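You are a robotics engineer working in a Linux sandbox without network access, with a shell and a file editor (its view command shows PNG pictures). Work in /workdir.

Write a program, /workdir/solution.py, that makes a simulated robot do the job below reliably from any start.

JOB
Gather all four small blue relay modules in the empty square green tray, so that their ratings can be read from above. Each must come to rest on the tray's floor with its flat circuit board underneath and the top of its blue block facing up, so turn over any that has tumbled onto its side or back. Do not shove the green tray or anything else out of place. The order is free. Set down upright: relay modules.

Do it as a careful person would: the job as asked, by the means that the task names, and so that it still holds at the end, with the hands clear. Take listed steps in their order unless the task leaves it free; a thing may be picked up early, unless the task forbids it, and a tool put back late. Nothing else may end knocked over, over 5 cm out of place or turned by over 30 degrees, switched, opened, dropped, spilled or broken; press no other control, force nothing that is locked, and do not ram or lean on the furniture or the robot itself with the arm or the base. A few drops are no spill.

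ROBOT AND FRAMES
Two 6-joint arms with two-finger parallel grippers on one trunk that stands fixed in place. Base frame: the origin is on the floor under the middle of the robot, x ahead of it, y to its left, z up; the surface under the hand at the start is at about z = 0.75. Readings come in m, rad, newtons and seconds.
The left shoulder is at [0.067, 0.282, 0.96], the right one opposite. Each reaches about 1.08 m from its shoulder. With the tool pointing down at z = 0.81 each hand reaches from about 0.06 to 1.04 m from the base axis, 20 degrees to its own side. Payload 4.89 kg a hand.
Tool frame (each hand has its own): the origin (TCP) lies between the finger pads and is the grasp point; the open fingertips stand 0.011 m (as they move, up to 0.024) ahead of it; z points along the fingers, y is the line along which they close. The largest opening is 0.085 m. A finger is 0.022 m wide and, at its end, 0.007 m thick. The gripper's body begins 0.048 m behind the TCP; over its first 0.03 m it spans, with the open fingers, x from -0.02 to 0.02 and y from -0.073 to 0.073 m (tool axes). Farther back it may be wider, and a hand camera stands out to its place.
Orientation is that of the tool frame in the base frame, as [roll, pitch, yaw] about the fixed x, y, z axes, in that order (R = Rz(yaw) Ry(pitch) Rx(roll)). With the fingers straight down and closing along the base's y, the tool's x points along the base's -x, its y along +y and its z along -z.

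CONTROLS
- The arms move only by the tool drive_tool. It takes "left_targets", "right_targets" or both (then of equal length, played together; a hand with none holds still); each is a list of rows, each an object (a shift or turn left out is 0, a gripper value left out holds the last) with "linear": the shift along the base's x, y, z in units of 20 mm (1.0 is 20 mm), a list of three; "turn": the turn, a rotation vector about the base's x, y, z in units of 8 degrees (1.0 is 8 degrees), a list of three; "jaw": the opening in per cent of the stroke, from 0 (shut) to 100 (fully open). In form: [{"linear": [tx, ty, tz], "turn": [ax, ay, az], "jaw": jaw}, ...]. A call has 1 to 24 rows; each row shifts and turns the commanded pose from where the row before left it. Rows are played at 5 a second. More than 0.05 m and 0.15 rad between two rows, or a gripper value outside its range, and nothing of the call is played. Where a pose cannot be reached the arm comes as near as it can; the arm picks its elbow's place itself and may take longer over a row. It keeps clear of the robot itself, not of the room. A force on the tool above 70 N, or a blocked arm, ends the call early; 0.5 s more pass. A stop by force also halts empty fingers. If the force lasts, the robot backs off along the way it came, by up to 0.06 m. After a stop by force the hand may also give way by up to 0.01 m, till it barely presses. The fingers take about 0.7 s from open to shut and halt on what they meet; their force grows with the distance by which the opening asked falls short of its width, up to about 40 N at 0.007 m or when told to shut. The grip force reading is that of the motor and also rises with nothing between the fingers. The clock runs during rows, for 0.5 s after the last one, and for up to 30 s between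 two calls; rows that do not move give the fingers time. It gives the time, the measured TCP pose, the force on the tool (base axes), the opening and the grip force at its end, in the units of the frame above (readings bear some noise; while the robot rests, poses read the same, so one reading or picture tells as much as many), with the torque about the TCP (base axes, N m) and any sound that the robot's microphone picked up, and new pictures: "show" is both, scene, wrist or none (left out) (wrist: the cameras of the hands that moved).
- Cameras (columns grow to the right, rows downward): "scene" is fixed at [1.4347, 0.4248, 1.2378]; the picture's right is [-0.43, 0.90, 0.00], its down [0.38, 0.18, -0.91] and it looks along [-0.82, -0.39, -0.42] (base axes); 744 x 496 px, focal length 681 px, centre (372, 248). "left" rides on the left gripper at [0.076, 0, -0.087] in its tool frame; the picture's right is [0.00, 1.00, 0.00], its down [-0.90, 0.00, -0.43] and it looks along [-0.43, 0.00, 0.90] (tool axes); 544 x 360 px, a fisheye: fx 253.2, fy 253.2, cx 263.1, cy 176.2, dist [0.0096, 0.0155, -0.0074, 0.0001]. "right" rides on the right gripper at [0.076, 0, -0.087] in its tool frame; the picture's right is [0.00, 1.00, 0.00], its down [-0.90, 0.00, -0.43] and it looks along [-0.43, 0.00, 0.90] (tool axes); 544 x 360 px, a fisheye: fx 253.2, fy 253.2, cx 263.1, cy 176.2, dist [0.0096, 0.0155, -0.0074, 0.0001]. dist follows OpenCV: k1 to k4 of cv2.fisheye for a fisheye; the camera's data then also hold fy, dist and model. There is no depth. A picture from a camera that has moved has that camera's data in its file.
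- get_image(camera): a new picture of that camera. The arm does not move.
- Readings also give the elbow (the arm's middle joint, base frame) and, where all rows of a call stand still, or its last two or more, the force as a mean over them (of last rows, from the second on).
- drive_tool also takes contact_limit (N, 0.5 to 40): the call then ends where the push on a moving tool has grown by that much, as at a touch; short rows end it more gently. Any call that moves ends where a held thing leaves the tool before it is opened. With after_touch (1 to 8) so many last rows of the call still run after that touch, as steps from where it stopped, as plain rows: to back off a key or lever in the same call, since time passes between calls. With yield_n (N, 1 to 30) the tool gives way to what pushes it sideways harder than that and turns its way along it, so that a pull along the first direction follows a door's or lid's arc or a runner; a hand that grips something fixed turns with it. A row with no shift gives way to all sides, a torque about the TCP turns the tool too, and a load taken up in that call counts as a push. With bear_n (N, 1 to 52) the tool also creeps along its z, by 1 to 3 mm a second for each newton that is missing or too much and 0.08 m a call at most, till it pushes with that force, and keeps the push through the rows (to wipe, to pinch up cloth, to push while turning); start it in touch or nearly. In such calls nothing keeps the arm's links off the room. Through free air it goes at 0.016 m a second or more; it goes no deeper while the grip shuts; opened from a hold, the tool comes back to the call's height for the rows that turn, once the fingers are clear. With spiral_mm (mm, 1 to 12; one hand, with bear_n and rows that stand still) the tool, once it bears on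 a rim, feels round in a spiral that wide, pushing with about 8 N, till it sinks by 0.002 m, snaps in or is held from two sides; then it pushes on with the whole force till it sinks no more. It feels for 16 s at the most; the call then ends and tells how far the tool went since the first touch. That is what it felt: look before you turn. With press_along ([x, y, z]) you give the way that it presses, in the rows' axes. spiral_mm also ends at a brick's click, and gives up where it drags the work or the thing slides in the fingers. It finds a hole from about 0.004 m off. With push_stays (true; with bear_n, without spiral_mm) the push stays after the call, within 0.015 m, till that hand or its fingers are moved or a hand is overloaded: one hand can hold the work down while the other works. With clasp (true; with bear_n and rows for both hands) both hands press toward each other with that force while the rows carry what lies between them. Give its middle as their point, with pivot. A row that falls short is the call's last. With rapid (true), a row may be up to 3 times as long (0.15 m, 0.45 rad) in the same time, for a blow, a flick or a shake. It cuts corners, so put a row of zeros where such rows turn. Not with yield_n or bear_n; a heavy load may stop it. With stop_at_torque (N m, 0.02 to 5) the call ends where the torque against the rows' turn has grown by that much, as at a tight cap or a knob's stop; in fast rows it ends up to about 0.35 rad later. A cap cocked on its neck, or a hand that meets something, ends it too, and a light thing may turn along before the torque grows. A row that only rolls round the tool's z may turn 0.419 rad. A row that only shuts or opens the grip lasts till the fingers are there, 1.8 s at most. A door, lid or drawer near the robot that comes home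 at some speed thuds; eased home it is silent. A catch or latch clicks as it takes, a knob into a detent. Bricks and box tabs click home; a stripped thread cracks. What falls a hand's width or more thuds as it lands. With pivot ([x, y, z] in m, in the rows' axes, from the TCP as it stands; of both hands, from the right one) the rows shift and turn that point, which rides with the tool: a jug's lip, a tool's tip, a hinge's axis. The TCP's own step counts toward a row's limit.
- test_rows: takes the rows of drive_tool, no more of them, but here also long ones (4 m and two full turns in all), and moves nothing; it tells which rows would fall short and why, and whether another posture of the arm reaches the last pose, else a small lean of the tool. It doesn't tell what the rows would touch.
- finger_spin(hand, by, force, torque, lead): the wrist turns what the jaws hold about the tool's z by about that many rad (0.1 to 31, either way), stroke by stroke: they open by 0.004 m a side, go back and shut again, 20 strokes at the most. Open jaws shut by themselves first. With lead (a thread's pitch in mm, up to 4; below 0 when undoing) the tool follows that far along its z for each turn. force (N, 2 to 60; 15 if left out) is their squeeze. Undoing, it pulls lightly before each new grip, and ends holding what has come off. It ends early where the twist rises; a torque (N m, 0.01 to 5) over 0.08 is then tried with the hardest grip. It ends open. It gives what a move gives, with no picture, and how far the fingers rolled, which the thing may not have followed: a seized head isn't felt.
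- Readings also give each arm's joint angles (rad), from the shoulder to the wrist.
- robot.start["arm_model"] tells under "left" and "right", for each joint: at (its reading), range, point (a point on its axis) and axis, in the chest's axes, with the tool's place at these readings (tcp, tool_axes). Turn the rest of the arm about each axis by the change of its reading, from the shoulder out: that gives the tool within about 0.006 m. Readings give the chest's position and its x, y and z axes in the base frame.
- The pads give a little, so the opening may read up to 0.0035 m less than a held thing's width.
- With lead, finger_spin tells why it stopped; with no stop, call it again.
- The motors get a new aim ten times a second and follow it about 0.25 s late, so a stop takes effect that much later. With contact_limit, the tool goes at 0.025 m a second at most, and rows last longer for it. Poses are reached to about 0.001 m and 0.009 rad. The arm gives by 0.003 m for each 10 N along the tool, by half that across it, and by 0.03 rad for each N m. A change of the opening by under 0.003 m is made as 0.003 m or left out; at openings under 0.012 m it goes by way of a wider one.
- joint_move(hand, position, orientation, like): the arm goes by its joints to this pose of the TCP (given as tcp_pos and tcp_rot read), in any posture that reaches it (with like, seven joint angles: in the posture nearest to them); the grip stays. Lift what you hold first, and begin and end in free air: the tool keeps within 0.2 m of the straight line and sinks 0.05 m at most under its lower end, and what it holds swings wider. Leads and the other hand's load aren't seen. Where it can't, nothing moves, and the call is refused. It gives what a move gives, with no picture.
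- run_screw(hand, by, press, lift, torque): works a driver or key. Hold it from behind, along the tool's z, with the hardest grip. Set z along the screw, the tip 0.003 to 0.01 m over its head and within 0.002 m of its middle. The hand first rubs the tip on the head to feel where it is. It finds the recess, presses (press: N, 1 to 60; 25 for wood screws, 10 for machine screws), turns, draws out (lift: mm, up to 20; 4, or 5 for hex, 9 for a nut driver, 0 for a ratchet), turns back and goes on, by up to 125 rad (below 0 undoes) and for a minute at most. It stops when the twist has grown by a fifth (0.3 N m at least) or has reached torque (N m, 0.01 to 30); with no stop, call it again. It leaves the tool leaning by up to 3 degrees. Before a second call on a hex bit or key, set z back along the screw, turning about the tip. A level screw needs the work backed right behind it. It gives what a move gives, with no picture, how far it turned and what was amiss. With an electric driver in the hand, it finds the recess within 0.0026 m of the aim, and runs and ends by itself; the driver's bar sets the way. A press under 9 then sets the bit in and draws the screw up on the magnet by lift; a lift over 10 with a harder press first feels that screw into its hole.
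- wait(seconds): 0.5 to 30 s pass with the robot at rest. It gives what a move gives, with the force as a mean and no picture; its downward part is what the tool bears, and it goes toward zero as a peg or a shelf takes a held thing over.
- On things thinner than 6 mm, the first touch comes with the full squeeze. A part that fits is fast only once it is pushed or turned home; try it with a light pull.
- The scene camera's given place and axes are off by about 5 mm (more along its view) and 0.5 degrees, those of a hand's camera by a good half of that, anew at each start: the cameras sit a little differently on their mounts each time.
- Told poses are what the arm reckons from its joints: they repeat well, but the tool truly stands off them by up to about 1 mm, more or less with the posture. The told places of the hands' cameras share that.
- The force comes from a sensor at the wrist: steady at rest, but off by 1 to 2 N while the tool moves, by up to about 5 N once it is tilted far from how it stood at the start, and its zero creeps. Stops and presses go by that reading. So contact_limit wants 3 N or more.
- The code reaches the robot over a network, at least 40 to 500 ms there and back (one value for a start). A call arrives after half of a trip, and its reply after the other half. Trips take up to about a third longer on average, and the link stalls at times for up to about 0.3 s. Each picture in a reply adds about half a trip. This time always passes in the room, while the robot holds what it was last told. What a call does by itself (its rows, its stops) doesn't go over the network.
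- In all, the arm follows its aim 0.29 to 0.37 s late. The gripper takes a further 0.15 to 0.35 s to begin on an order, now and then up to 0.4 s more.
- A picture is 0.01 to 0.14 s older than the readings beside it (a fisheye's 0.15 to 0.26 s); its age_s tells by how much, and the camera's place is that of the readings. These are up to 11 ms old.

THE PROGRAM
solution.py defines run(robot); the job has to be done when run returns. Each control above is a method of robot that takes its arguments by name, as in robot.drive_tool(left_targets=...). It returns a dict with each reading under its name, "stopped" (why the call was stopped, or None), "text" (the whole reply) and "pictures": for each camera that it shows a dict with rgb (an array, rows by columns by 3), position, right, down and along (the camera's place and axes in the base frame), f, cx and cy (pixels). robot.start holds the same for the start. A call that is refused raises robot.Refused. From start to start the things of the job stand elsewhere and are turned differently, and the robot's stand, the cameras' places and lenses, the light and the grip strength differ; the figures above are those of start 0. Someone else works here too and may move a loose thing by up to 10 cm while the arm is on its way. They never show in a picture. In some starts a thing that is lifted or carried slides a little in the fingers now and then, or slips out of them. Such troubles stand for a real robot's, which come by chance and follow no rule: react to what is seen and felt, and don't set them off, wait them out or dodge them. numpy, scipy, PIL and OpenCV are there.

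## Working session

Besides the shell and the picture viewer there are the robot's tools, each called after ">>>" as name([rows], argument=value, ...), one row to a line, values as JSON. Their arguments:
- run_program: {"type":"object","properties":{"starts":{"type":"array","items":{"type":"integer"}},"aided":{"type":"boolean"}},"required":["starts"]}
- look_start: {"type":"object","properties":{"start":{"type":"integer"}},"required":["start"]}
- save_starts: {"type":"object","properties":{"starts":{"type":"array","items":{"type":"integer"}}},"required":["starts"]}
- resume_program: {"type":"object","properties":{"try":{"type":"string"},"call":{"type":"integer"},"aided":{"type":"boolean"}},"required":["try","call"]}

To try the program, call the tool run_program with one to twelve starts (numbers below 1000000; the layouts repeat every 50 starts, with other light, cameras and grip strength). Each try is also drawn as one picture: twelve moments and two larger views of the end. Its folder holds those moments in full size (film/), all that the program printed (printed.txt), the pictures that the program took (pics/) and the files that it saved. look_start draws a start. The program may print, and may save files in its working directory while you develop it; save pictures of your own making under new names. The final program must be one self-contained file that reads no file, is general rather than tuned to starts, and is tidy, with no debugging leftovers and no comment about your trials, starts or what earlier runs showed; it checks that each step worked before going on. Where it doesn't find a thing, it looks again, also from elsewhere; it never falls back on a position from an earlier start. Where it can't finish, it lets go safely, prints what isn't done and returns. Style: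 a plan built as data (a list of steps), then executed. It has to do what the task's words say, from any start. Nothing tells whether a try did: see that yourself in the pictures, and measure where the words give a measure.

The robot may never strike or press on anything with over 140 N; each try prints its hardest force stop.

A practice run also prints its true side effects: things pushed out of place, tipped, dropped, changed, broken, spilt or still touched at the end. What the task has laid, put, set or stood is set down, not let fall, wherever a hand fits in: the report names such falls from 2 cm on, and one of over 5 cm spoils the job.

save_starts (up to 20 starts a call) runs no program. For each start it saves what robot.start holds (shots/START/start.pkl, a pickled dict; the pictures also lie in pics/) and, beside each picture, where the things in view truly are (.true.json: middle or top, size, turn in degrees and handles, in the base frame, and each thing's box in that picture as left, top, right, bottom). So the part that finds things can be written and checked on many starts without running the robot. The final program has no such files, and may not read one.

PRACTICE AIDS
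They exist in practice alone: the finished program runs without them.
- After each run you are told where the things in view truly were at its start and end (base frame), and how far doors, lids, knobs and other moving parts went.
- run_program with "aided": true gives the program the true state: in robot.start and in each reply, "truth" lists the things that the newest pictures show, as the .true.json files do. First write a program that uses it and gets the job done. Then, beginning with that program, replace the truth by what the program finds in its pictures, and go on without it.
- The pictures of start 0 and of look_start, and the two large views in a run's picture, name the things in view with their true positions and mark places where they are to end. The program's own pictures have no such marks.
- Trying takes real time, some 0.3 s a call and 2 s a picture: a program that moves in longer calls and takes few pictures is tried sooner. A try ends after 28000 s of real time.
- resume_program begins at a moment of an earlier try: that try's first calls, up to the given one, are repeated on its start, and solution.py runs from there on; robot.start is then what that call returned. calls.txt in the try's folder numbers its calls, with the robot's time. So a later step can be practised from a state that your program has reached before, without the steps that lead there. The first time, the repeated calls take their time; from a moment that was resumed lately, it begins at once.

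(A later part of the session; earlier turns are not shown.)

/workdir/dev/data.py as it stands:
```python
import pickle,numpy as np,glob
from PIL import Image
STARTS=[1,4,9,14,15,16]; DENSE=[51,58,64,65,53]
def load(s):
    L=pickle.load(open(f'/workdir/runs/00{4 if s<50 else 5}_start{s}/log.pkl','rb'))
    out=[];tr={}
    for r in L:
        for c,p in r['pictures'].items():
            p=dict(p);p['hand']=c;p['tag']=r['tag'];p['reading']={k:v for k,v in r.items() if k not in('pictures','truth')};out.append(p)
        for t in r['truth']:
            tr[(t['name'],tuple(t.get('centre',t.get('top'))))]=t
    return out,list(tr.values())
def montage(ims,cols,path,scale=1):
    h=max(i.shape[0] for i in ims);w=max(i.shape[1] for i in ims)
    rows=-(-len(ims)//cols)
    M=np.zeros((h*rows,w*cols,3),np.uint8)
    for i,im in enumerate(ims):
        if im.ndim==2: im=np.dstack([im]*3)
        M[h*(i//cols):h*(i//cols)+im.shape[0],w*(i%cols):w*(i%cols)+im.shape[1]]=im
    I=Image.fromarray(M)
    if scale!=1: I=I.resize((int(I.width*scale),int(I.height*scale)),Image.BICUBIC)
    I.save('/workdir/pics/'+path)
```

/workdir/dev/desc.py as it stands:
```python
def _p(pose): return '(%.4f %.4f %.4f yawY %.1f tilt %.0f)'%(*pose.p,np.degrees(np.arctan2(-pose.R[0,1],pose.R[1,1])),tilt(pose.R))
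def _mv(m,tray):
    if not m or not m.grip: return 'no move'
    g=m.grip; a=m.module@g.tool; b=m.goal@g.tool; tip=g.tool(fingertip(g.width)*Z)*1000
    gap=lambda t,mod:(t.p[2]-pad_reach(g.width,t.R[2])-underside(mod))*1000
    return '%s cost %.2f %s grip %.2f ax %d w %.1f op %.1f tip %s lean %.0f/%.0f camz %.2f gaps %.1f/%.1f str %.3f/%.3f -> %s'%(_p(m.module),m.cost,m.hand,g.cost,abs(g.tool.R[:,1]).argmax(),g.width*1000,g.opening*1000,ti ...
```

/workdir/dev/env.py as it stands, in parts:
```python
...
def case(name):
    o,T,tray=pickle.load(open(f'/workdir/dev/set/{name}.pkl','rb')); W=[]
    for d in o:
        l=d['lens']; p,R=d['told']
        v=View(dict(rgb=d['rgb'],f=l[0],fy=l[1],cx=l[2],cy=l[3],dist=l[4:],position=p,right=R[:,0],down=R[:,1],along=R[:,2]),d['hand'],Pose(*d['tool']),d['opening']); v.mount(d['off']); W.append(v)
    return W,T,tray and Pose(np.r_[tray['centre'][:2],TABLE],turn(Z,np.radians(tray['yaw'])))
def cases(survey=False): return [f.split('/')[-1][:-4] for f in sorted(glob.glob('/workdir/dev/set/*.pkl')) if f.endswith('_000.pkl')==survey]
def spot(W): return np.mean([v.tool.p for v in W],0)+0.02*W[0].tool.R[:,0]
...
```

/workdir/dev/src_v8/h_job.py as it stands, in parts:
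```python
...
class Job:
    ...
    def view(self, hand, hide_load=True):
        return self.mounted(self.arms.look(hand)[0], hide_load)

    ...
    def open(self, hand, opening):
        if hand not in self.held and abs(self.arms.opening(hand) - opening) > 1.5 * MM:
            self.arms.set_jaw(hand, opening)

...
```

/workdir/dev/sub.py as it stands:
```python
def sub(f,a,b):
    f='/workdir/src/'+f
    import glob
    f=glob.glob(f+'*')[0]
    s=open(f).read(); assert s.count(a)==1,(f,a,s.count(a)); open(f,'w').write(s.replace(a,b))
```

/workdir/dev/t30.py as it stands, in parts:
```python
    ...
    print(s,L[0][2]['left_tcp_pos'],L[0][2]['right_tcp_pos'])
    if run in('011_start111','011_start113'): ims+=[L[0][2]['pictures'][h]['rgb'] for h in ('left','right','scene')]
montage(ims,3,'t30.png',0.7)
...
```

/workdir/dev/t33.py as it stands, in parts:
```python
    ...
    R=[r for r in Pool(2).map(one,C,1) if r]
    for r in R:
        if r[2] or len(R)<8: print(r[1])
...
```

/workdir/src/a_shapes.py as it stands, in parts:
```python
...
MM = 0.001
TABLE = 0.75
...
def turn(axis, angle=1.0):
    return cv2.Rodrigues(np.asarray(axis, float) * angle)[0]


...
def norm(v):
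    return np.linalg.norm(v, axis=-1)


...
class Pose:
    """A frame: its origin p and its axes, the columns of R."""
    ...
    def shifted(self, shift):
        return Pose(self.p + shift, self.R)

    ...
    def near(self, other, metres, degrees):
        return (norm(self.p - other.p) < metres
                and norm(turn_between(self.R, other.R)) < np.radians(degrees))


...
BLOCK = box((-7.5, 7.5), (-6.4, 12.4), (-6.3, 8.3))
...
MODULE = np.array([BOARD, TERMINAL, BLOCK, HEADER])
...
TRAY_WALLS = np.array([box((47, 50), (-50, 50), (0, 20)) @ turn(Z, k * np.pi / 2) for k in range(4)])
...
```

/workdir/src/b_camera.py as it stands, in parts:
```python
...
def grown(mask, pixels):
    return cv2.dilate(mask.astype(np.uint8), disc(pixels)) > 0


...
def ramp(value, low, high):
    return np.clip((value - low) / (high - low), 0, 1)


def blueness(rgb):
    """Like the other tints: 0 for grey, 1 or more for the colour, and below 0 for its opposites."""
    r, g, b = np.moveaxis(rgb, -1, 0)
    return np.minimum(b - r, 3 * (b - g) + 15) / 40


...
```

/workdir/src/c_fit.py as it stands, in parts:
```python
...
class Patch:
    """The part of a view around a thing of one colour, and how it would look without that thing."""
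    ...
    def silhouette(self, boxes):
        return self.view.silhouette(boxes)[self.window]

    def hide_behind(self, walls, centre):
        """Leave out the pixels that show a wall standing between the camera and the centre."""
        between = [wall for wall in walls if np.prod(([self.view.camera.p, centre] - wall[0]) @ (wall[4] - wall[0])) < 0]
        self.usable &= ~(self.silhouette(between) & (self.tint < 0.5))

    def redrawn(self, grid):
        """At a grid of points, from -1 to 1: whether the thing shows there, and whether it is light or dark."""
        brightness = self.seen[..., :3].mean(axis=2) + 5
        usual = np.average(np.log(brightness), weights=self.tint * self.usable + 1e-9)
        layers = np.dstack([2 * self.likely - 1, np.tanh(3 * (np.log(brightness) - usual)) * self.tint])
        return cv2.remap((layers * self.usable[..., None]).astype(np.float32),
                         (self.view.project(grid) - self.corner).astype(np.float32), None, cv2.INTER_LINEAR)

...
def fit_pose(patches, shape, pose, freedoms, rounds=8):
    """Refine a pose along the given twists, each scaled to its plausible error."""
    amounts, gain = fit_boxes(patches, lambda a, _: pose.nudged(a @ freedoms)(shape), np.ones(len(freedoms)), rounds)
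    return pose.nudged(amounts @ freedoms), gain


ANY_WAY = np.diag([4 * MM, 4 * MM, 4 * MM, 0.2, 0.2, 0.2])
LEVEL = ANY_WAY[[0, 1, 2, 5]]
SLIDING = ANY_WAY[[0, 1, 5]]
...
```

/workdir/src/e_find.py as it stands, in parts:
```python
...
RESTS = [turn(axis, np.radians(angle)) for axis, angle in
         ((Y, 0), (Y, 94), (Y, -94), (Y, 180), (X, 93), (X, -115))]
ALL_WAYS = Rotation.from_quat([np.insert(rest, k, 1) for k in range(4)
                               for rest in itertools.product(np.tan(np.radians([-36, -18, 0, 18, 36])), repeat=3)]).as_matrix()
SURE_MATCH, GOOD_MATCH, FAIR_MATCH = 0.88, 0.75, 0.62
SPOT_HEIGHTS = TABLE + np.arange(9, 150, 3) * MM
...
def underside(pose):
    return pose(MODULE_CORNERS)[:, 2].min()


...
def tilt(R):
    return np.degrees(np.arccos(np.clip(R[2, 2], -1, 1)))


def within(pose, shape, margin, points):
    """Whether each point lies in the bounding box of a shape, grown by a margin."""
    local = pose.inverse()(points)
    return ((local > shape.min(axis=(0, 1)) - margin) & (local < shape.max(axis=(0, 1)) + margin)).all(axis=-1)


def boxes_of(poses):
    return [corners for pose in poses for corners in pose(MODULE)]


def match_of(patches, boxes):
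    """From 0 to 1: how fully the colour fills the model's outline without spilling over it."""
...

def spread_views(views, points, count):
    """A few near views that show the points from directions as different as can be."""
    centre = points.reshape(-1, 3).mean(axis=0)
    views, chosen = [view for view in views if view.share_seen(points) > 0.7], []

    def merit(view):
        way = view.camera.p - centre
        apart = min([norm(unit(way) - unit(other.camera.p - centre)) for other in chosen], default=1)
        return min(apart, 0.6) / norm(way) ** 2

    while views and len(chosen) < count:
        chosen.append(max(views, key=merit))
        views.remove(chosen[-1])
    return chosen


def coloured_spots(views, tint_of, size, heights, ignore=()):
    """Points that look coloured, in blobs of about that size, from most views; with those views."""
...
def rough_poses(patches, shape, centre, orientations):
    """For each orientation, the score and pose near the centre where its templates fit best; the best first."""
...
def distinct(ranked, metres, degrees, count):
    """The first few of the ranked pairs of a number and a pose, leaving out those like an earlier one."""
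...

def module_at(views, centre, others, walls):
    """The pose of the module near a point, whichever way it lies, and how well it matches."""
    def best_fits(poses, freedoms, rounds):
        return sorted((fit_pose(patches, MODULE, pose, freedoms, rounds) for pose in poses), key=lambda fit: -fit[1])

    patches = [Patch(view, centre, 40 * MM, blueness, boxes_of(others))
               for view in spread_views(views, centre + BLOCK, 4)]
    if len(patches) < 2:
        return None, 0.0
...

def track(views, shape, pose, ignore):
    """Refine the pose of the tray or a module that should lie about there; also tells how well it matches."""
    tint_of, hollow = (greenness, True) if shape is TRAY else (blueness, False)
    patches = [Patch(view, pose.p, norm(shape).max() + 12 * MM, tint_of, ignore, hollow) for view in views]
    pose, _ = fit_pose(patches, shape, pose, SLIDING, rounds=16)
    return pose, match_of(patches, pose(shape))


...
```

```bash
cd /workdir/dev; cat > e.py <<'EOF'
from sub import sub
sub('e_','''            tried.append(point)
            pose, match = module_at(showing''','''            pose, match = module_at(showing''')
sub('e_','''                found[pose] = match
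        if enough''','''                found[pose] = match
            else:
                tried.append(point)
        if enough''')
EOF
python e.py; cat > t36.py <<'EOF'
from env import *
from multiprocessing import Pool
def one(c):
    W,T,tray=case(c); out=[]
    if any(t['centre'][2]>0.82 for t in T): return []
    walls=tray(TRAY_WALLS) if tray else []
    for point,sh in coloured_spots(W,relay_blueness,17*MM,SPOT_HEIGHTS)[:20]:
        p,m=module_at(sh,point,[],walls)
        if p is not None and m>0.4:
            out.append((c,point,[W.index(v) for v in sh],p.p,p.R,m,min([norm(p.p-t['centre']) for t in T],default=1)))
    return out
C=[c for c in cases(True) if not c.startswith('007')]
for c in cases():
    if c.startswith('007'): continue
    W,T,tray=case(c)
    if spot(W)[1]<-0.18 or 'start111' in c or c=='011_start113_323': C.append(c)
R=sum(Pool(2).map(one,C,1),[]); pickle.dump(R,open('t36.pkl','wb')); print(len(C),len(R))
EOF
time OMP_NUM_THREADS=1 python t36.py
```

```text
38 222
real	3m29.577s
user	6m46.646s
sys	0m0.706s
```

```bash
cd /workdir/dev; cat > t37.py <<'EOF'
from env import *
import matplotlib; matplotlib.use('Agg')
EOF
python t37.py 2>&1 | tail -1; cat > t37.py <<'EOF'
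from env import *
R=pickle.load(open('t36.pkl','rb')); rows=[]; last=None
for c,point,sh,p,Rm,m,d in R:
    if c!=last: W,T,tray=case(c); last=c
    pose=Pose(p,Rm); patches=[Patch(v,point,40*MM,blueness) for v in spread_views([W[i] for i in sh],point+BLOCK,4)]
    _,gain=fit_pose(patches,MODULE,pose,LEVEL,0)
    px=[];n=0;lk=[]
    for pa in patches:
        ins=pa.silhouette(pose(MODULE)); core=~grown(~ins,1)&pa.usable; n+=(ins&pa.usable).sum()
        px.append(pa.seen[core][:,:3]); lk.append(pa.likely[core])
    px=np.vstack(px); r,g,b=px.T
    rows.append((d<0.006,m,np.concatenate(lk).mean(),gain/n,np.percentile(b-r,75),np.percentile((b-r)/(b+20),75),np.median((g-r)/np.maximum(b-r,1)),(underside(pose)-TABLE)*1000,tilt(Rm),c,p))
f=lambda r:'m%.2f fill%.2f gain%.0f br%.0f sat%.2f hue%.2f h%.0f t%.0f %s %s'%(*r[1:10],r[10].round(2))
T=[r for r in rows if r[0]]; F=[r for r in rows if not r[0]]
print('true',len(T),np.percentile([r[1:7] for r in T],[0,5,50,95,100],axis=0).round(2))
for r in sorted(T,key=lambda r:r[1])[:10]: print(f(r))
print('false',len(F))
for r in sorted(F,key=lambda r:-r[1])[:36]: print(f(r))
EOF
OMP_NUM_THREADS=1 python t37.py
```

```text
ModuleNotFoundError: No module named 'matplotlib'
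true 90 [[  0.57   0.76  -3.    76.     0.4    0.36]
 [  0.65   0.81   4.15  80.45   0.42   0.38]
 [  0.89   0.97  26.04 102.5    0.53   0.44]
 [  0.95   0.99  32.32 130.     0.62   0.57]
 [  0.96   1.    35.91 146.     0.66   0.8 ]]
m0.57 fill0.78 gain-3 br103 sat0.45 hue0.80 h2 t0 011_start111_000 [ 0.88 -0.28  0.76]
m0.58 fill0.79 gain1 br112 sat0.48 hue0.77 h0 t0 011_start111_000 [ 0.88 -0.28  0.76]
m0.61 fill0.99 gain11 br109 sat0.59 hue0.46 h2 t0 011_start113_323 [0.63 0.2  0.76]
m0.64 fill0.77 gain2 br112 sat0.49 hue0.69 h2 t0 011_start111_235 [ 0.88 -0.28  0.76]
m0.64 fill0.77 gain2 br112 sat0.49 hue0.69 h2 t0 011_start111_235 [ 0.88 -0.28  0.76]
m0.66 fill0.89 gain-2 br125 sat0.62 hue0.56 h4 t0 011_start111_222 [ 0.88 -0.29  0.76]
m0.73 fill0.76 gain7 br106 sat0.42 hue0.56 h0 t94 011_start111_000 [ 0.64 -0.02  0.76]
m0.77 fill1.00 gain29 br103 sat0.56 hue0.43 h4 t0 013_start161_000 [ 0.88 -0.28  0.76]
m0.78 fill0.94 gain7 br133 sat0.58 hue0.39 h0 t94 008_start51_000 [ 0.64 -0.04  0.76]
m0.78 fill0.95 gain14 br86 sat0.42 hue0.38 h0 t0 008_start51_000 [ 0.66 -0.07  0.76]
false 132
m0.78 fill0.93 gain16 br49 sat0.36 hue0.26 h25 t168 008_start66_000 [0.91 0.23 0.78]
m0.76 fill0.91 gain17 br46 sat0.34 hue0.24 h26 t180 011_start113_000 [0.91 0.23 0.78]
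m0.76 fill0.91 gain13 br52 sat0.35 hue0.27 h26 t164 013_start161_000 [0.98 0.16 0.79]
m0.75 fill0.94 gain19 br48 sat0.37 hue0.23 h32 t9 008_start15_000 [0.91 0.23 0.79]
m0.75 fill0.89 gain12 br48 sat0.36 hue0.26 h25 t171 008_start66_000 [0.91 0.23 0.78]
m0.74 fill0.89 gain10 br50 sat0.34 hue0.25 h24 t166 011_start103_000 [0.94 0.19 0.79]
m0.74 fill0.89 gain5 br31 sat0.22 hue0.32 h37 t16 011_start111_195 [ 0.55 -0.55  0.8 ]
m0.74 fill0.89 gain9 br50 sat0.34 hue0.25 h24 t166 011_start103_000 [0.95 0.19 0.79]
m0.73 fill0.89 gain9 br50 sat0.34 hue0.25 h24 t166 011_start103_000 [0.95 0.19 0.79]
m0.73 fill0.86 gain7 br31 sat0.22 hue0.32 h47 t18 011_start111_195 [ 0.55 -0.56  0.81]
m0.73 fill0.87 gain15 br46 sat0.34 hue0.28 h24 t167 008_start0_000 [0.94 0.19 0.79]
m0.73 fill0.87 gain15 br46 sat0.34 hue0.28 h24 t167 008_start0_000 [0.94 0.19 0.79]
m0.72 fill0.90 gain12 br52 sat0.35 hue0.28 h27 t157 013_start161_000 [0.98 0.16 0.79]
m0.72 fill0.92 gain23 br45 sat0.36 hue0.24 h30 t180 008_start15_000 [0.95 0.19 0.79]
m0.72 fill0.95 gain13 br36 sat0.29 hue0.84 h53 t152 011_start113_323 [0.82 0.09 0.81]
m0.71 fill0.92 gain20 br47 sat0.35 hue0.26 h29 t172 011_start113_000 [0.95 0.19 0.79]
m0.71 fill0.90 gain7 br47 sat0.34 hue0.24 h25 t170 011_start113_000 [0.91 0.23 0.79]
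m0.71 fill0.94 gain23 br47 sat0.35 hue0.26 h30 t180 011_start113_000 [0.95 0.19 0.79]
m0.70 fill0.90 gain18 br48 sat0.31 hue0.26 h27 t162 008_start64_000 [1.02 0.12 0.79]
m0.70 fill0.91 gain19 br47 sat0.36 hue0.27 h29 t172 008_start66_000 [0.95 0.19 0.79]
m0.69 fill0.88 gain17 br48 sat0.34 hue0.28 h26 t163 011_start103_000 [0.99 0.15 0.79]
m0.69 fill0.87 gain20 br44 sat0.29 hue0.26 h28 t161 008_start59_000 [1.02 0.12 0.79]
m0.69 fill0.87 gain14 br48 sat0.31 hue0.26 h26 t168 008_start64_000 [1.02 0.12 0.79]
m0.69 fill0.90 gain20 br47 sat0.36 hue0.27 h29 t180 008_start66_000 [0.95 0.19 0.79]
m0.69 fill0.90 gain20 br47 sat0.36 hue0.27 h29 t180 008_start66_000 [0.95 0.19 0.79]
m0.69 fill0.88 gain20 br44 sat0.34 hue0.29 h26 t164 008_start0_000 [0.99 0.15 0.79]
m0.68 fill0.94 gain23 br46 sat0.37 hue0.24 h30 t180 008_start15_000 [0.95 0.19 0.79]
m0.68 fill0.89 gain17 br48 sat0.34 hue0.29 h27 t163 013_start161_000 [1.02 0.12 0.79]
m0.68 fill0.84 gain17 br47 sat0.33 hue0.28 h25 t163 011_start103_000 [0.99 0.15 0.79]
m0.68 fill0.88 gain17 br48 sat0.34 hue0.29 h27 t164 013_start161_000 [1.02 0.12 0.79]
m0.68 fill0.98 gain-12 br43 sat0.23 hue0.34 h33 t32 011_start111_000 [ 0.71 -0.44  0.8 ]
m0.67 fill0.74 gain-10 br102 sat0.42 hue0.36 h-5 t82 011_start111_195 [ 0.67 -0.56  0.76]
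m0.67 fill0.89 gain16 br47 sat0.31 hue0.25 h27 t158 008_start64_000 [1.02 0.12 0.79]
m0.66 fill0.73 gain-9 br93 sat0.38 hue0.41 h-4 t85 011_start111_195 [ 0.67 -0.56  0.76]
m0.66 fill0.91 gain-2 br43 sat0.21 hue0.36 h48 t26 011_start111_222 [ 0.7  -0.44  0.81]
m0.66 fill0.96 gain-16 br39 sat0.22 hue0.35 h45 t155 011_start111_000 [ 0.56 -0.52  0.81]
```

```bash
cd /workdir/dev; cat > t38.py <<'EOF'
from env import *
ims=[]
for c,p in (('011_start111_235',(0.876,-0.283,0.762)),('011_start111_000',(0.876,-0.283,0.762)),('011_start111_000',(0.642,-0.025,0.758)),('011_start111_000',(0.538,0.004,0.759)),('011_start111_195',(0.671,-0.563,0.758))):
    W,T,tray=case(c); p=np.array(p)
    for v in spread_views(W,p+BLOCK,4):
        pa=Patch(v,p,28*MM,blueness)
        ims+=[cv2.resize(i.astype(np.uint8),(200,200),interpolation=cv2.INTER_CUBIC) for i in (v.rgb[pa.window],np.dstack([pa.tint,pa.tint,pa.likely])*255)]
    while len(ims)%8: ims.append(ims[-1]*0)
montage(ims,8,'t38.png')
EOF
OMP_NUM_THREADS=1 python t38.py
```

```text
(no output)
```

View /workdir/pics/t38.png

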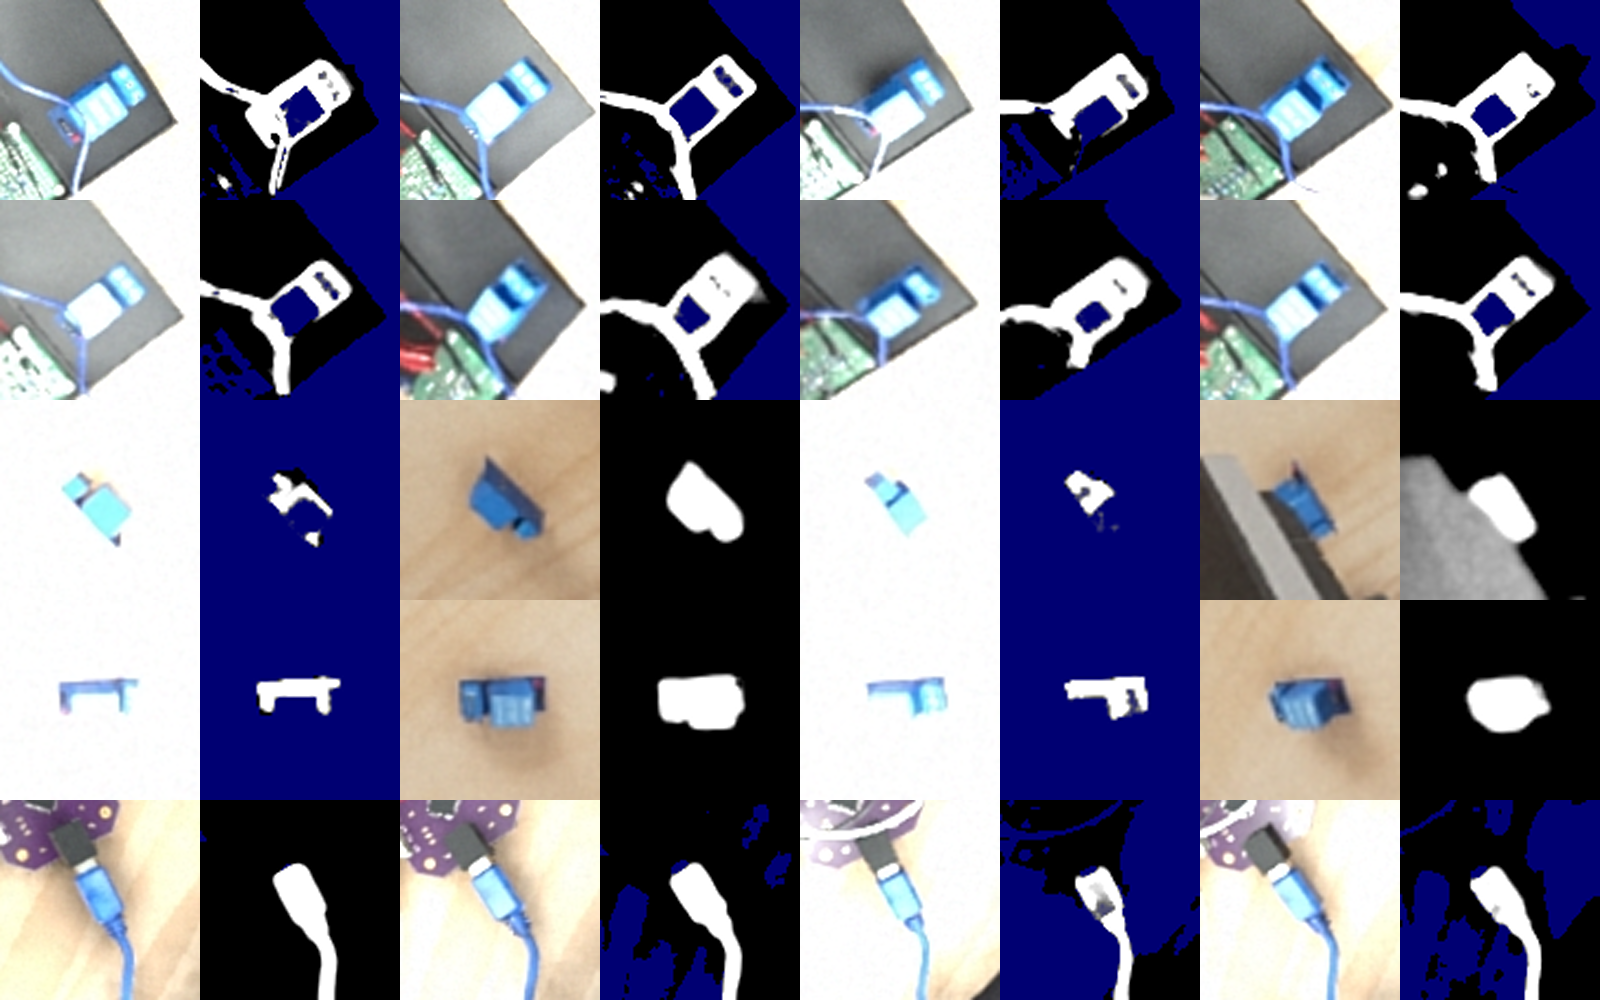

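```bash
cd /workdir/dev; cat > e.py <<'EOF'
from sub import sub
sub('b_','''    return np.minimum(b - r, 3 * (b - g) + 15) / 40''','''    b = b + 25 * ramp(b, 243, 251) * ramp(b - r, 3, 12)  # a clipped channel is brighter than it reads
    return np.minimum(b - r, 3 * (b - g) + 15) / 40''')
sub('e_','''def spread_views(''','''def module_match(patches, pose):
    """The match of a module's outline, marked down where the blue in it is dull."""
    r, _, b, _ = np.vstack([patch.seen[patch.silhouette(pose(MODULE)) & patch.usable] for patch in patches]).T
    return match_of(patches, pose(MODULE)) * np.interp(np.percentile(np.r_[0, b - r], 80), (48, 66), (0.7, 1))


def spread_views(''')
s=open('/workdir/src/e_find.py').read()
a=s.index('def module_at'); b=s.index('def track')
s=s[:a]+'''def module_at(views, centre, others, tray):
    """The pose of the module near a point, whichever way it lies, and how well it matches."""
    def best_fits(poses, freedoms, rounds):
        return sorted((fit_pose(patches, MODULE, pose, freedoms, rounds) for pose in poses), key=lambda fit: -fit[1])

    patches = module_patches(spread_views(views, centre + BLOCK, 4), centre, others, tray)
    if len(patches) < 2:
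        return None, 0.0
    guesses = []
    for rest in RESTS:
        headings = [turn(Z, k * np.pi / 12) @ rest for k in range(24)]
        guesses += distinct(rough_poses(patches, MODULE, centre, headings), 1, 60, 2)
    bar = 0.75 * max(score for score, _ in guesses)
    if bar < 50:
        return None, 0.0
    starts = [pose for pose, _ in best_fits([pose for score, pose in guesses if score >= bar], LEVEL, 7)[:3]]
    flat, flat_gain = fit_pose(patches, MODULE, starts[0], LEVEL)
    if module_match(patches, flat) < SURE_MATCH or underside(flat) > TABLE + 4 * MM:
        starts += [pose for _, pose in distinct(rough_poses(patches, MODULE, flat.p, ALL_WAYS), 1, 45, 5)]
    leaning, leaning_gain = best_fits(starts, ANY_WAY, 12)[0]
    pose = leaning if leaning_gain > flat_gain + 0.03 * abs(flat_gain) and not leaning.near(flat, 1, 8) else flat
    match, height = module_match(patches, pose), underside(pose) - TABLE
    DBG.append((leaning_gain / flat_gain, module_match(patches, flat), match))
    if pose is flat and height < 1.5 * MM:
        pose, _ = fit_pose(patches, MODULE, pose.shifted(-height * Z), SLIDING, rounds=5)
    return pose, match if height > -8 * MM else 0.0


def find_modules(views, known, wanted, tray, decoys, hints=()):
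    """The poses and matches of up to so many modules other than the known ones, sought first at the hints.

    Where good matches are too few, fair ones are taken too, unless they lie at a known decoy.
    """
    def places():
        yield from ((hint, views) for hint in hints)
        count = None
        while count != len(found):  # a module may show as a spot of its own only once its neighbour is known
            count = len(found)
            yield from coloured_spots(views, relay_blueness, 17 * MM, SPOT_HEIGHTS, boxes_of([*known, *found]))[:20]

    def try_at(point, showing):
        pose, match = module_at(showing, point, [*known, *found], tray)
        least = (POOR_MATCH if tray and norm(point - tray.p) < 0.09 else
                 GOOD_MATCH if any(norm(point - decoy) < 0.025 for decoy in decoys) else FAIR_MATCH)
        if match > least and all(norm(pose.p - other.p) > 11 * MM for other in [*known, *found]):
            found[pose] = match
        else:
            empty.append(point)

    found, empty = {}, []
    for place, showing in places():
        if sum(match > GOOD_MATCH for match in found.values()) >= wanted or len(found) > wanted + 3:
            break
        taken = any(within(pose, MODULE, 2 * MM, place) for pose in [*known, *found])
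        if not taken and all(norm(place - point) > 5 * MM for point in empty):
            try_at(place, showing)
    for first in sorted(found, key=found.get):  # fit those again whose neighbours weren't yet known
        if found[first] < SURE_MATCH and sum(norm(first.p - pose.p) < 0.05 for pose in found) > 1:
            del found[first]
            try_at(first.p, views)
    return dict(sorted(found.items(), key=lambda item: -item[1])[:wanted])


'''+s[b:]
open('/workdir/src/e_find.py','w').write(s)
sub('e_','SURE_MATCH, GOOD_MATCH, FAIR_MATCH = 0.88, 0.75, 0.62','SURE_MATCH, GOOD_MATCH, FAIR_MATCH, POOR_MATCH = 0.88, 0.74, 0.62, 0.5')
sub('e_','def module_match(','''def module_patches(views, centre, others, tray):
    """Patches around a module, without the other modules and the walls of the tray that stand before it."""
    patches = [Patch(view, centre, 40 * MM, blueness, boxes_of(others)) for view in views]
    for patch, wall in itertools.product(patches, tray(TRAY_WALLS) if tray else ()):
        if np.prod(([patch.view.camera.p, centre] - wall[0]) @ (wall[4] - wall[0])) < 0:
            patch.usable &= ~(patch.silhouette([wall]) & (patch.tint < 0.5))
    return patches


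def module_match(''')
s=open('/workdir/src/c_fit.py').read()
a=s.index('    def hide_behind'); b=s.index('    def redrawn')
open('/workdir/src/c_fit.py','w').write(s[:a]+s[b:])
EOF
python e.py; sed -i 's/tray(TRAY_WALLS) if tray else \[\]/tray/' t33.py t36.py; sed -i "s/^    for r in R:/    M=np.array([m for r in R for p,_,m in r[3]]); print(np.percentile(M,[0,2,10,50]).round(2))\n    for r in R:/" t33.py; (OMP_NUM_THREADS=1 python t33.py hard; OMP_NUM_THREADS=1 python t33.py survey;  OMP_NUM_THREADS=1 python t33.py 008_ 011_ 013_ ) > t33.out 2>&1 &
sleep 500; cat t33.out
```

```text
[0.79 0.83 0.87 0.91]
011_start113_323 12s | e4.4 t0/0 y-0 m0.92 | BAD e4.6 t0/0 y-0 m0.92 | e4.0 t0/0 y-1 m0.88 | e3.8 t0/0 y-0 m0.90
      (1.08 0.61 0.61) (1.00 0.90 0.90) (1.01 0.92 0.92) (1.55 0.47 0.46) (1.16 0.50 0.50) (1.02 0.88 0.88) (1.03 0.92 0.92) (1.01 0.88 0.88)
29 cases 1 bad; mean s 6.3
[0.67 0.77 0.8  0.91]
007_start51_000 5s | e1.1 t0/0 y1 m0.77 | e2.4 t94/94 y1 m0.90 | e0.9 t0/0 y-1 m0.94 | e1.8 t0/0 y0 m0.92
      (1.03 0.77 0.77) (1.00 0.94 0.94) (0.97 0.79 0.79) (1.07 0.90 0.90) (1.00 0.92 0.92)
011_start111_000 36s | e1.9 t0/9 y2 m0.67 | e0.3 t94/94 y-1 m0.90 | e0.6 t0/0 y-0 m0.92 | e0.8 t0/0 y-1 m0.85
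      (1.06 0.68 0.67) (1.00 0.92 0.92) (0.93 0.43 0.43) (0.90 0.40 0.42) (1.00 0.90 0.90) (0.73 0.67 0.67) (1.48 0.38 0.38) (1.04 0.35 0.35) (0.83 0.46 0.46)
013_start161_000 6s | e0.6 t0/0 y0 m0.77 | e0.6 t94/94 y-1 m0.86 | e2.3 t0/0 y-1 m0.95 | e0.3 t0/0 y-0 m0.94
      (1.02 0.77 0.77) (1.00 0.95 0.95) (1.00 0.94 0.94) (1.04 0.86 0.86)
18 cases 3 bad; mean s 6.0
[0.67 0.79 0.86 0.92]
011_start111_235 2s | e2.0 t0/0 y-0 m0.77
      (1.00 0.77 0.77)
011_start113_135 1s | BAD e4.6 t0/0 y-0 m0.92
      (1.00 0.92 0.92)
011_start113_188 2s | e4.3 t0/0 y-1 m0.90 | BAD e4.6 t0/0 y-0 m0.91
      (1.00 0.91 0.91) (1.02 0.90 0.90)
011_start113_323 10s | e4.4 t0/0 y-0 m0.92 | BAD e4.6 t0/0 y-0 m0.92 | e4.0 t0/0 y-1 m0.88 | e3.8 t0/0 y-0 m0.90
      (1.08 0.61 0.61) (1.00 0.90 0.90) (1.01 0.92 0.92) (1.55 0.47 0.46) (1.16 0.50 0.50) (1.02 0.88 0.88) (1.03 0.92 0.92) (1.01 0.88 0.88)
011_start111_000 44s | e1.9 t0/9 y2 m0.67 | e0.3 t94/94 y-1 m0.90 | e0.6 t0/0 y-0 m0.92 | e0.8 t0/0 y-1 m0.85
      (1.06 0.68 0.67) (1.00 0.92 0.92) (0.93 0.43 0.43) (0.90 0.40 0.42) (1.00 0.90 0.90) (0.73 0.67 0.67) (1.48 0.38 0.38) (1.04 0.35 0.35) (0.83 0.46 0.46)
013_start161_000 6s | e0.6 t0/0 y0 m0.77 | e0.6 t94/94 y-1 m0.86 | e2.3 t0/0 y-1 m0.95 | e0.3 t0/0 y-0 m0.94
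      (1.02 0.77 0.77) (1.00 0.95 0.95) (1.00 0.94 0.94) (1.04 0.86 0.86)
172 cases 6 bad; mean s 3.2
```

```bash
cd /workdir/dev; cat t17.py | head -40; grep -E "track|module_at|mount" ../runs/011_start113/notes.txt | cut -c1-130 | head -24
```

```text
from env import *
ims=[]
for run in sys.argv[1:]:
    V,tr=rviews(run)
    for h in HANDS:
        W=[v for v in V[:42] if v.hand==h]
        v=copy.copy(W[0]); v.rgb=np.percentile([w.rgb for w in W],85,axis=0).astype(np.float32); v.visible=np.ones_like(v.visible)
        for s in (-1,1): ims.append(crop(v,v.tool(np.array([0,44*s,5])*MM),32,4,v.tool,pad_boxes(v.opening)[::2]))
        E={'near':[],'look':[],'survey':[]}; seen=[]
        for v in V:
            if v.hand!=h or not v.truth or any(v.tool.near(u,0.004,3) for u in seen): continue
            seen.append(v.tool)
            ts=[t for t in v.truth if t['name']=='relay module']
            for t in ts:
                p=tpose(t); d=norm(p.p-v.camera.p)
                if t['tilt']>2 or p.p[2]>0.765 or v.share_seen(p(MODULE))<0.8 or unit(p.p-v.camera.p)@v.camera.R[:,2]<0.85: continue
                q,m=track([v],MODULE,p,boxes_of([tpose(o) for o in ts if o is not t]))
                if m>0.8: E['near' if d<0.19 else 'look' if d<0.3 else 'survey'].append(v.tool.R.T@(q.p-p.p)*1000)
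        print(run,h,(W[0].tool.R.T@(W[0].camera.p-W[0].told.p)*1000).round(1),*['%s %d %s sd %s;'%(k,len(e),np.median(e,0)[:2].round(1),np.std(e,0)[:2].round(1)) for k,e in E.items() if e])
montage(ims,8,'fing%s.png'%sys.argv[1][-1],0.8)
  84    68    mount_offset [ 1.   3.9 -0.2]
  84    68    mount_offset [-2.6  0.6  3.8]
  84    68    track tray d [0.3 1.7 0. ] 0.0deg m 0.99 (0.6281 0.1778 0.7500 yawY 45.0 tilt 0)
  84    68    module_at (0.8067 -0.2133 0.7612 yawY -50.3 tilt 0) m 0.80 err [ 0.7 -1.3 -0.8] yaw -51 tilt 0
  84    68    module_at (0.7059 0.4140 0.7587 yawY 145.9 tilt 0) m 0.95 err [-1.1  1.  -0.3] yaw 146 tilt 0
  84    68    module_at (0.3972 -0.1203 0.7587 yawY 11.5 tilt 0) m 0.95 err [ 0.2 -2.3 -0.3] yaw 11 tilt 0
  84    68    module_at (0.5697 0.0460 0.7581 yawY 41.1 tilt 94) m 0.89 err [-1.3 -0.   0.1] yaw -139 tilt 94
 100    93    module_at (0.3979 -0.1175 0.7587 yawY 11.5 tilt 0) m 0.96 err [ 0.9  0.5 -0.3] yaw 11 tilt 0
 106   114    track mod d [-1.6 -0.9  0. ] 0.3deg m 0.96 err [-0.7 -0.4 -0.3] yaw 11 tilt 0
 116   134    track tray d [ 1.4 -3.6  0. ] 0.2deg m 0.99 (0.6295 0.1741 0.7500 yawY -44.8 tilt 0)
 135   162    track tray d [ 0.1 -2.2  0. ] 0.1deg m 0.98 (0.6310 0.1727 0.7500 yawY 45.1 tilt 0)
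 135   162    module_at (0.6026 0.1679 0.7608 yawY 134.6 tilt 0) m 0.91 err [ 1.6 -4.1 -0.2] yaw 135 tilt 0
 147   187    module_at (0.7097 0.4099 0.7587 yawY 146.0 tilt 0) m 0.95 err [ 2.7 -3.1 -0.3] yaw 146 tilt 0
 153   208    track mod d [-1.9  0.1  0. ] 0.2deg m 0.93 err [ 0.8 -3.  -0.3] yaw 146 tilt 0
 174   240    track tray d [-0.3 -1.8  0. ] 0.1deg m 0.92 (0.6311 0.1729 0.7500 yawY 45.1 tilt 0)
 174   240    module_at (0.6026 0.1682 0.7608 yawY 134.7 tilt 0) m 0.90 err [ 1.6 -3.8 -0.2] yaw 135 tilt 0
 174   240    module_at (0.6251 0.2127 0.7606 yawY 115.2 tilt 0) m 0.90 err [ 2.1 -3.3 -0.4] yaw 116 tilt 0
 188   265    track tray d [-0.1 -3.6  0. ] 0.1deg m 0.99 (0.6310 0.1727 0.7500 yawY 45.1 tilt 0)
 188   265    module_at (0.6025 0.1679 0.7608 yawY 134.6 tilt 0) m 0.91 err [ 1.5 -4.1 -0.2] yaw 135 tilt 0
 188   265    module_at (0.6250 0.2125 0.7605 yawY 115.1 tilt 0) m 0.90 err [ 2.  -3.5 -0.5] yaw 116 tilt 0
 203   304    module_at (0.8062 -0.2131 0.7616 yawY -50.9 tilt 0) m 0.86 err [ 0.2 -1.1 -0.4] yaw -51 tilt 0
 209   329    track mod d [0.8 0.3 0. ] 0.1deg m 0.82 err [ 0.9 -0.8 -0.4] yaw -51 tilt 0
 256   409    module_at (0.5710 0.0463 0.7581 yawY 40.6 tilt 94) m 0.96 err [-0.   0.3  0.1] yaw -139 tilt 94
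 262   429    track mod d [ 2.7 -0.   0. ] 0.1deg m 0.88 err [2.7 0.3 0.1] yaw -139 tilt 94
```

```bash
cd /workdir/dev; OMP_NUM_THREADS=1 python t17.py 011_start113 011_start111 011_start103 013_start159 013_start160 013_start161 013_start166 013_start102; mv ../pics/fing3.png ../pics/fing.png
```

```text
011_start113 left [ 1.3  3.9 -0.7] near 4 [ 2.5 -1.3] sd [1.1 0.6]; look 44 [ 3.4 -2.1] sd [1.1 1. ]; survey 12 [ 1.7 -1. ] sd [1.2 0.6];
011_start113 right [-2.3  0.6  3.4] near 1 [ 0.2 -1.2] sd [0. 0.]; look 15 [ 1.1 -0.1] sd [0.5 0.2]; survey 6 [ 2.7 -0.5] sd [0.6 0.2];
011_start111 left [ 0.1 -0.2 -0.9] near 2 [ 0.7 -1. ] sd [0.2 0.1]; look 13 [ 1.3 -0.8] sd [0.8 0.5]; survey 13 [-0.7  0.1] sd [0.3 0.3];
011_start111 right [-0.   1.8 -0.9]
011_start103 left [ 1.1 -1.8 -2.9] near 5 [ 0.1 -2.5] sd [0.4 0.9]; look 38 [ 0.9 -0.8] sd [0.6 1.3]; survey 13 [2.1 0. ] sd [0.6 0.9];
011_start103 right [ 3.8  0.6 -2.9] near 2 [-1.5  0.1] sd [0.1 0. ]; look 17 [0.4 1.3] sd [1.3 1.1]; survey 3 [ 0.8 -0.7] sd [0.2 0. ];
013_start159 left [-0.3  2.  -0.1] near 1 [ 0.8 -1.2] sd [0. 0.]; look 9 [0.6 0.7] sd [0.3 0.3]; survey 10 [0.6 0.6] sd [0.2 0.3];
013_start159 right [ 2.2  2.  -7.3] near 4 [-0.2 -0.5] sd [0.4 0.4]; look 28 [ 0.3 -0.6] sd [0.8 0.6]; survey 10 [ 1.1 -1.7] sd [0.5 0.2];
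013_start160 left [2.3 2.5 1.4] near 4 [1.  1.2] sd [0.3 0.5]; look 18 [0.3 0.8] sd [0.6 0.7]; survey 6 [0.4 0.1] sd [0.6 0.7];
013_start160 right [ 1.8 -4.4  3.2] near 1 [ 0.6 -0.7] sd [0. 0.]; look 10 [ 1.9 -2.2] sd [0.6 0.2]; survey 6 [ 0.8 -0.4] sd [0.2 0.2];
013_start161 left [0.7 4.  1.4] near 2 [2.7 1.4] sd [0.1 0.5]; look 16 [1.7 2. ] sd [0.6 1.4]; survey 16 [3.2 0.9] sd [1.1 1.6];
013_start161 right [ 1.2  1.1 -1.6] near 2 [ 0.1 -0.6] sd [0.4 1.3]; look 13 [-0.1  0.2] sd [1. 1.]; survey 9 [1.6 1.6] sd [0.5 0.7];
013_start166 left [-0.2  1.5  2.4] near 3 [1.9 0.5] sd [0.5 0.5]; look 39 [1.4 0.6] sd [0.6 0.7]; survey 29 [2. 0.] sd [0.9 0.8];
013_start166 right [ 0.2 -1.8 -1.4] near 2 [ 1.  -0.6] sd [0.  0.1]; look 18 [ 1.  -1.7] sd [0.4 0.6]; survey 6 [ 1.9 -1.8] sd [0.5 0.6];
013_start102 left [-3.  -2.9  3.9] near 4 [ 2.  -1.2] sd [0.5 0.3]; look 35 [ 3.3 -0.6] sd [0.6 0.4]; survey 22 [ 3.8 -0.3] sd [1.7 1. ];
013_start102 right [-0.2  1.9  3.6] near 1 [ 0.6 -0.4] sd [0. 0.]; look 15 [0.7 0.2] sd [0.2 0.3]; survey 8 [ 0.7 -1.2] sd [0.3 0.6];
```

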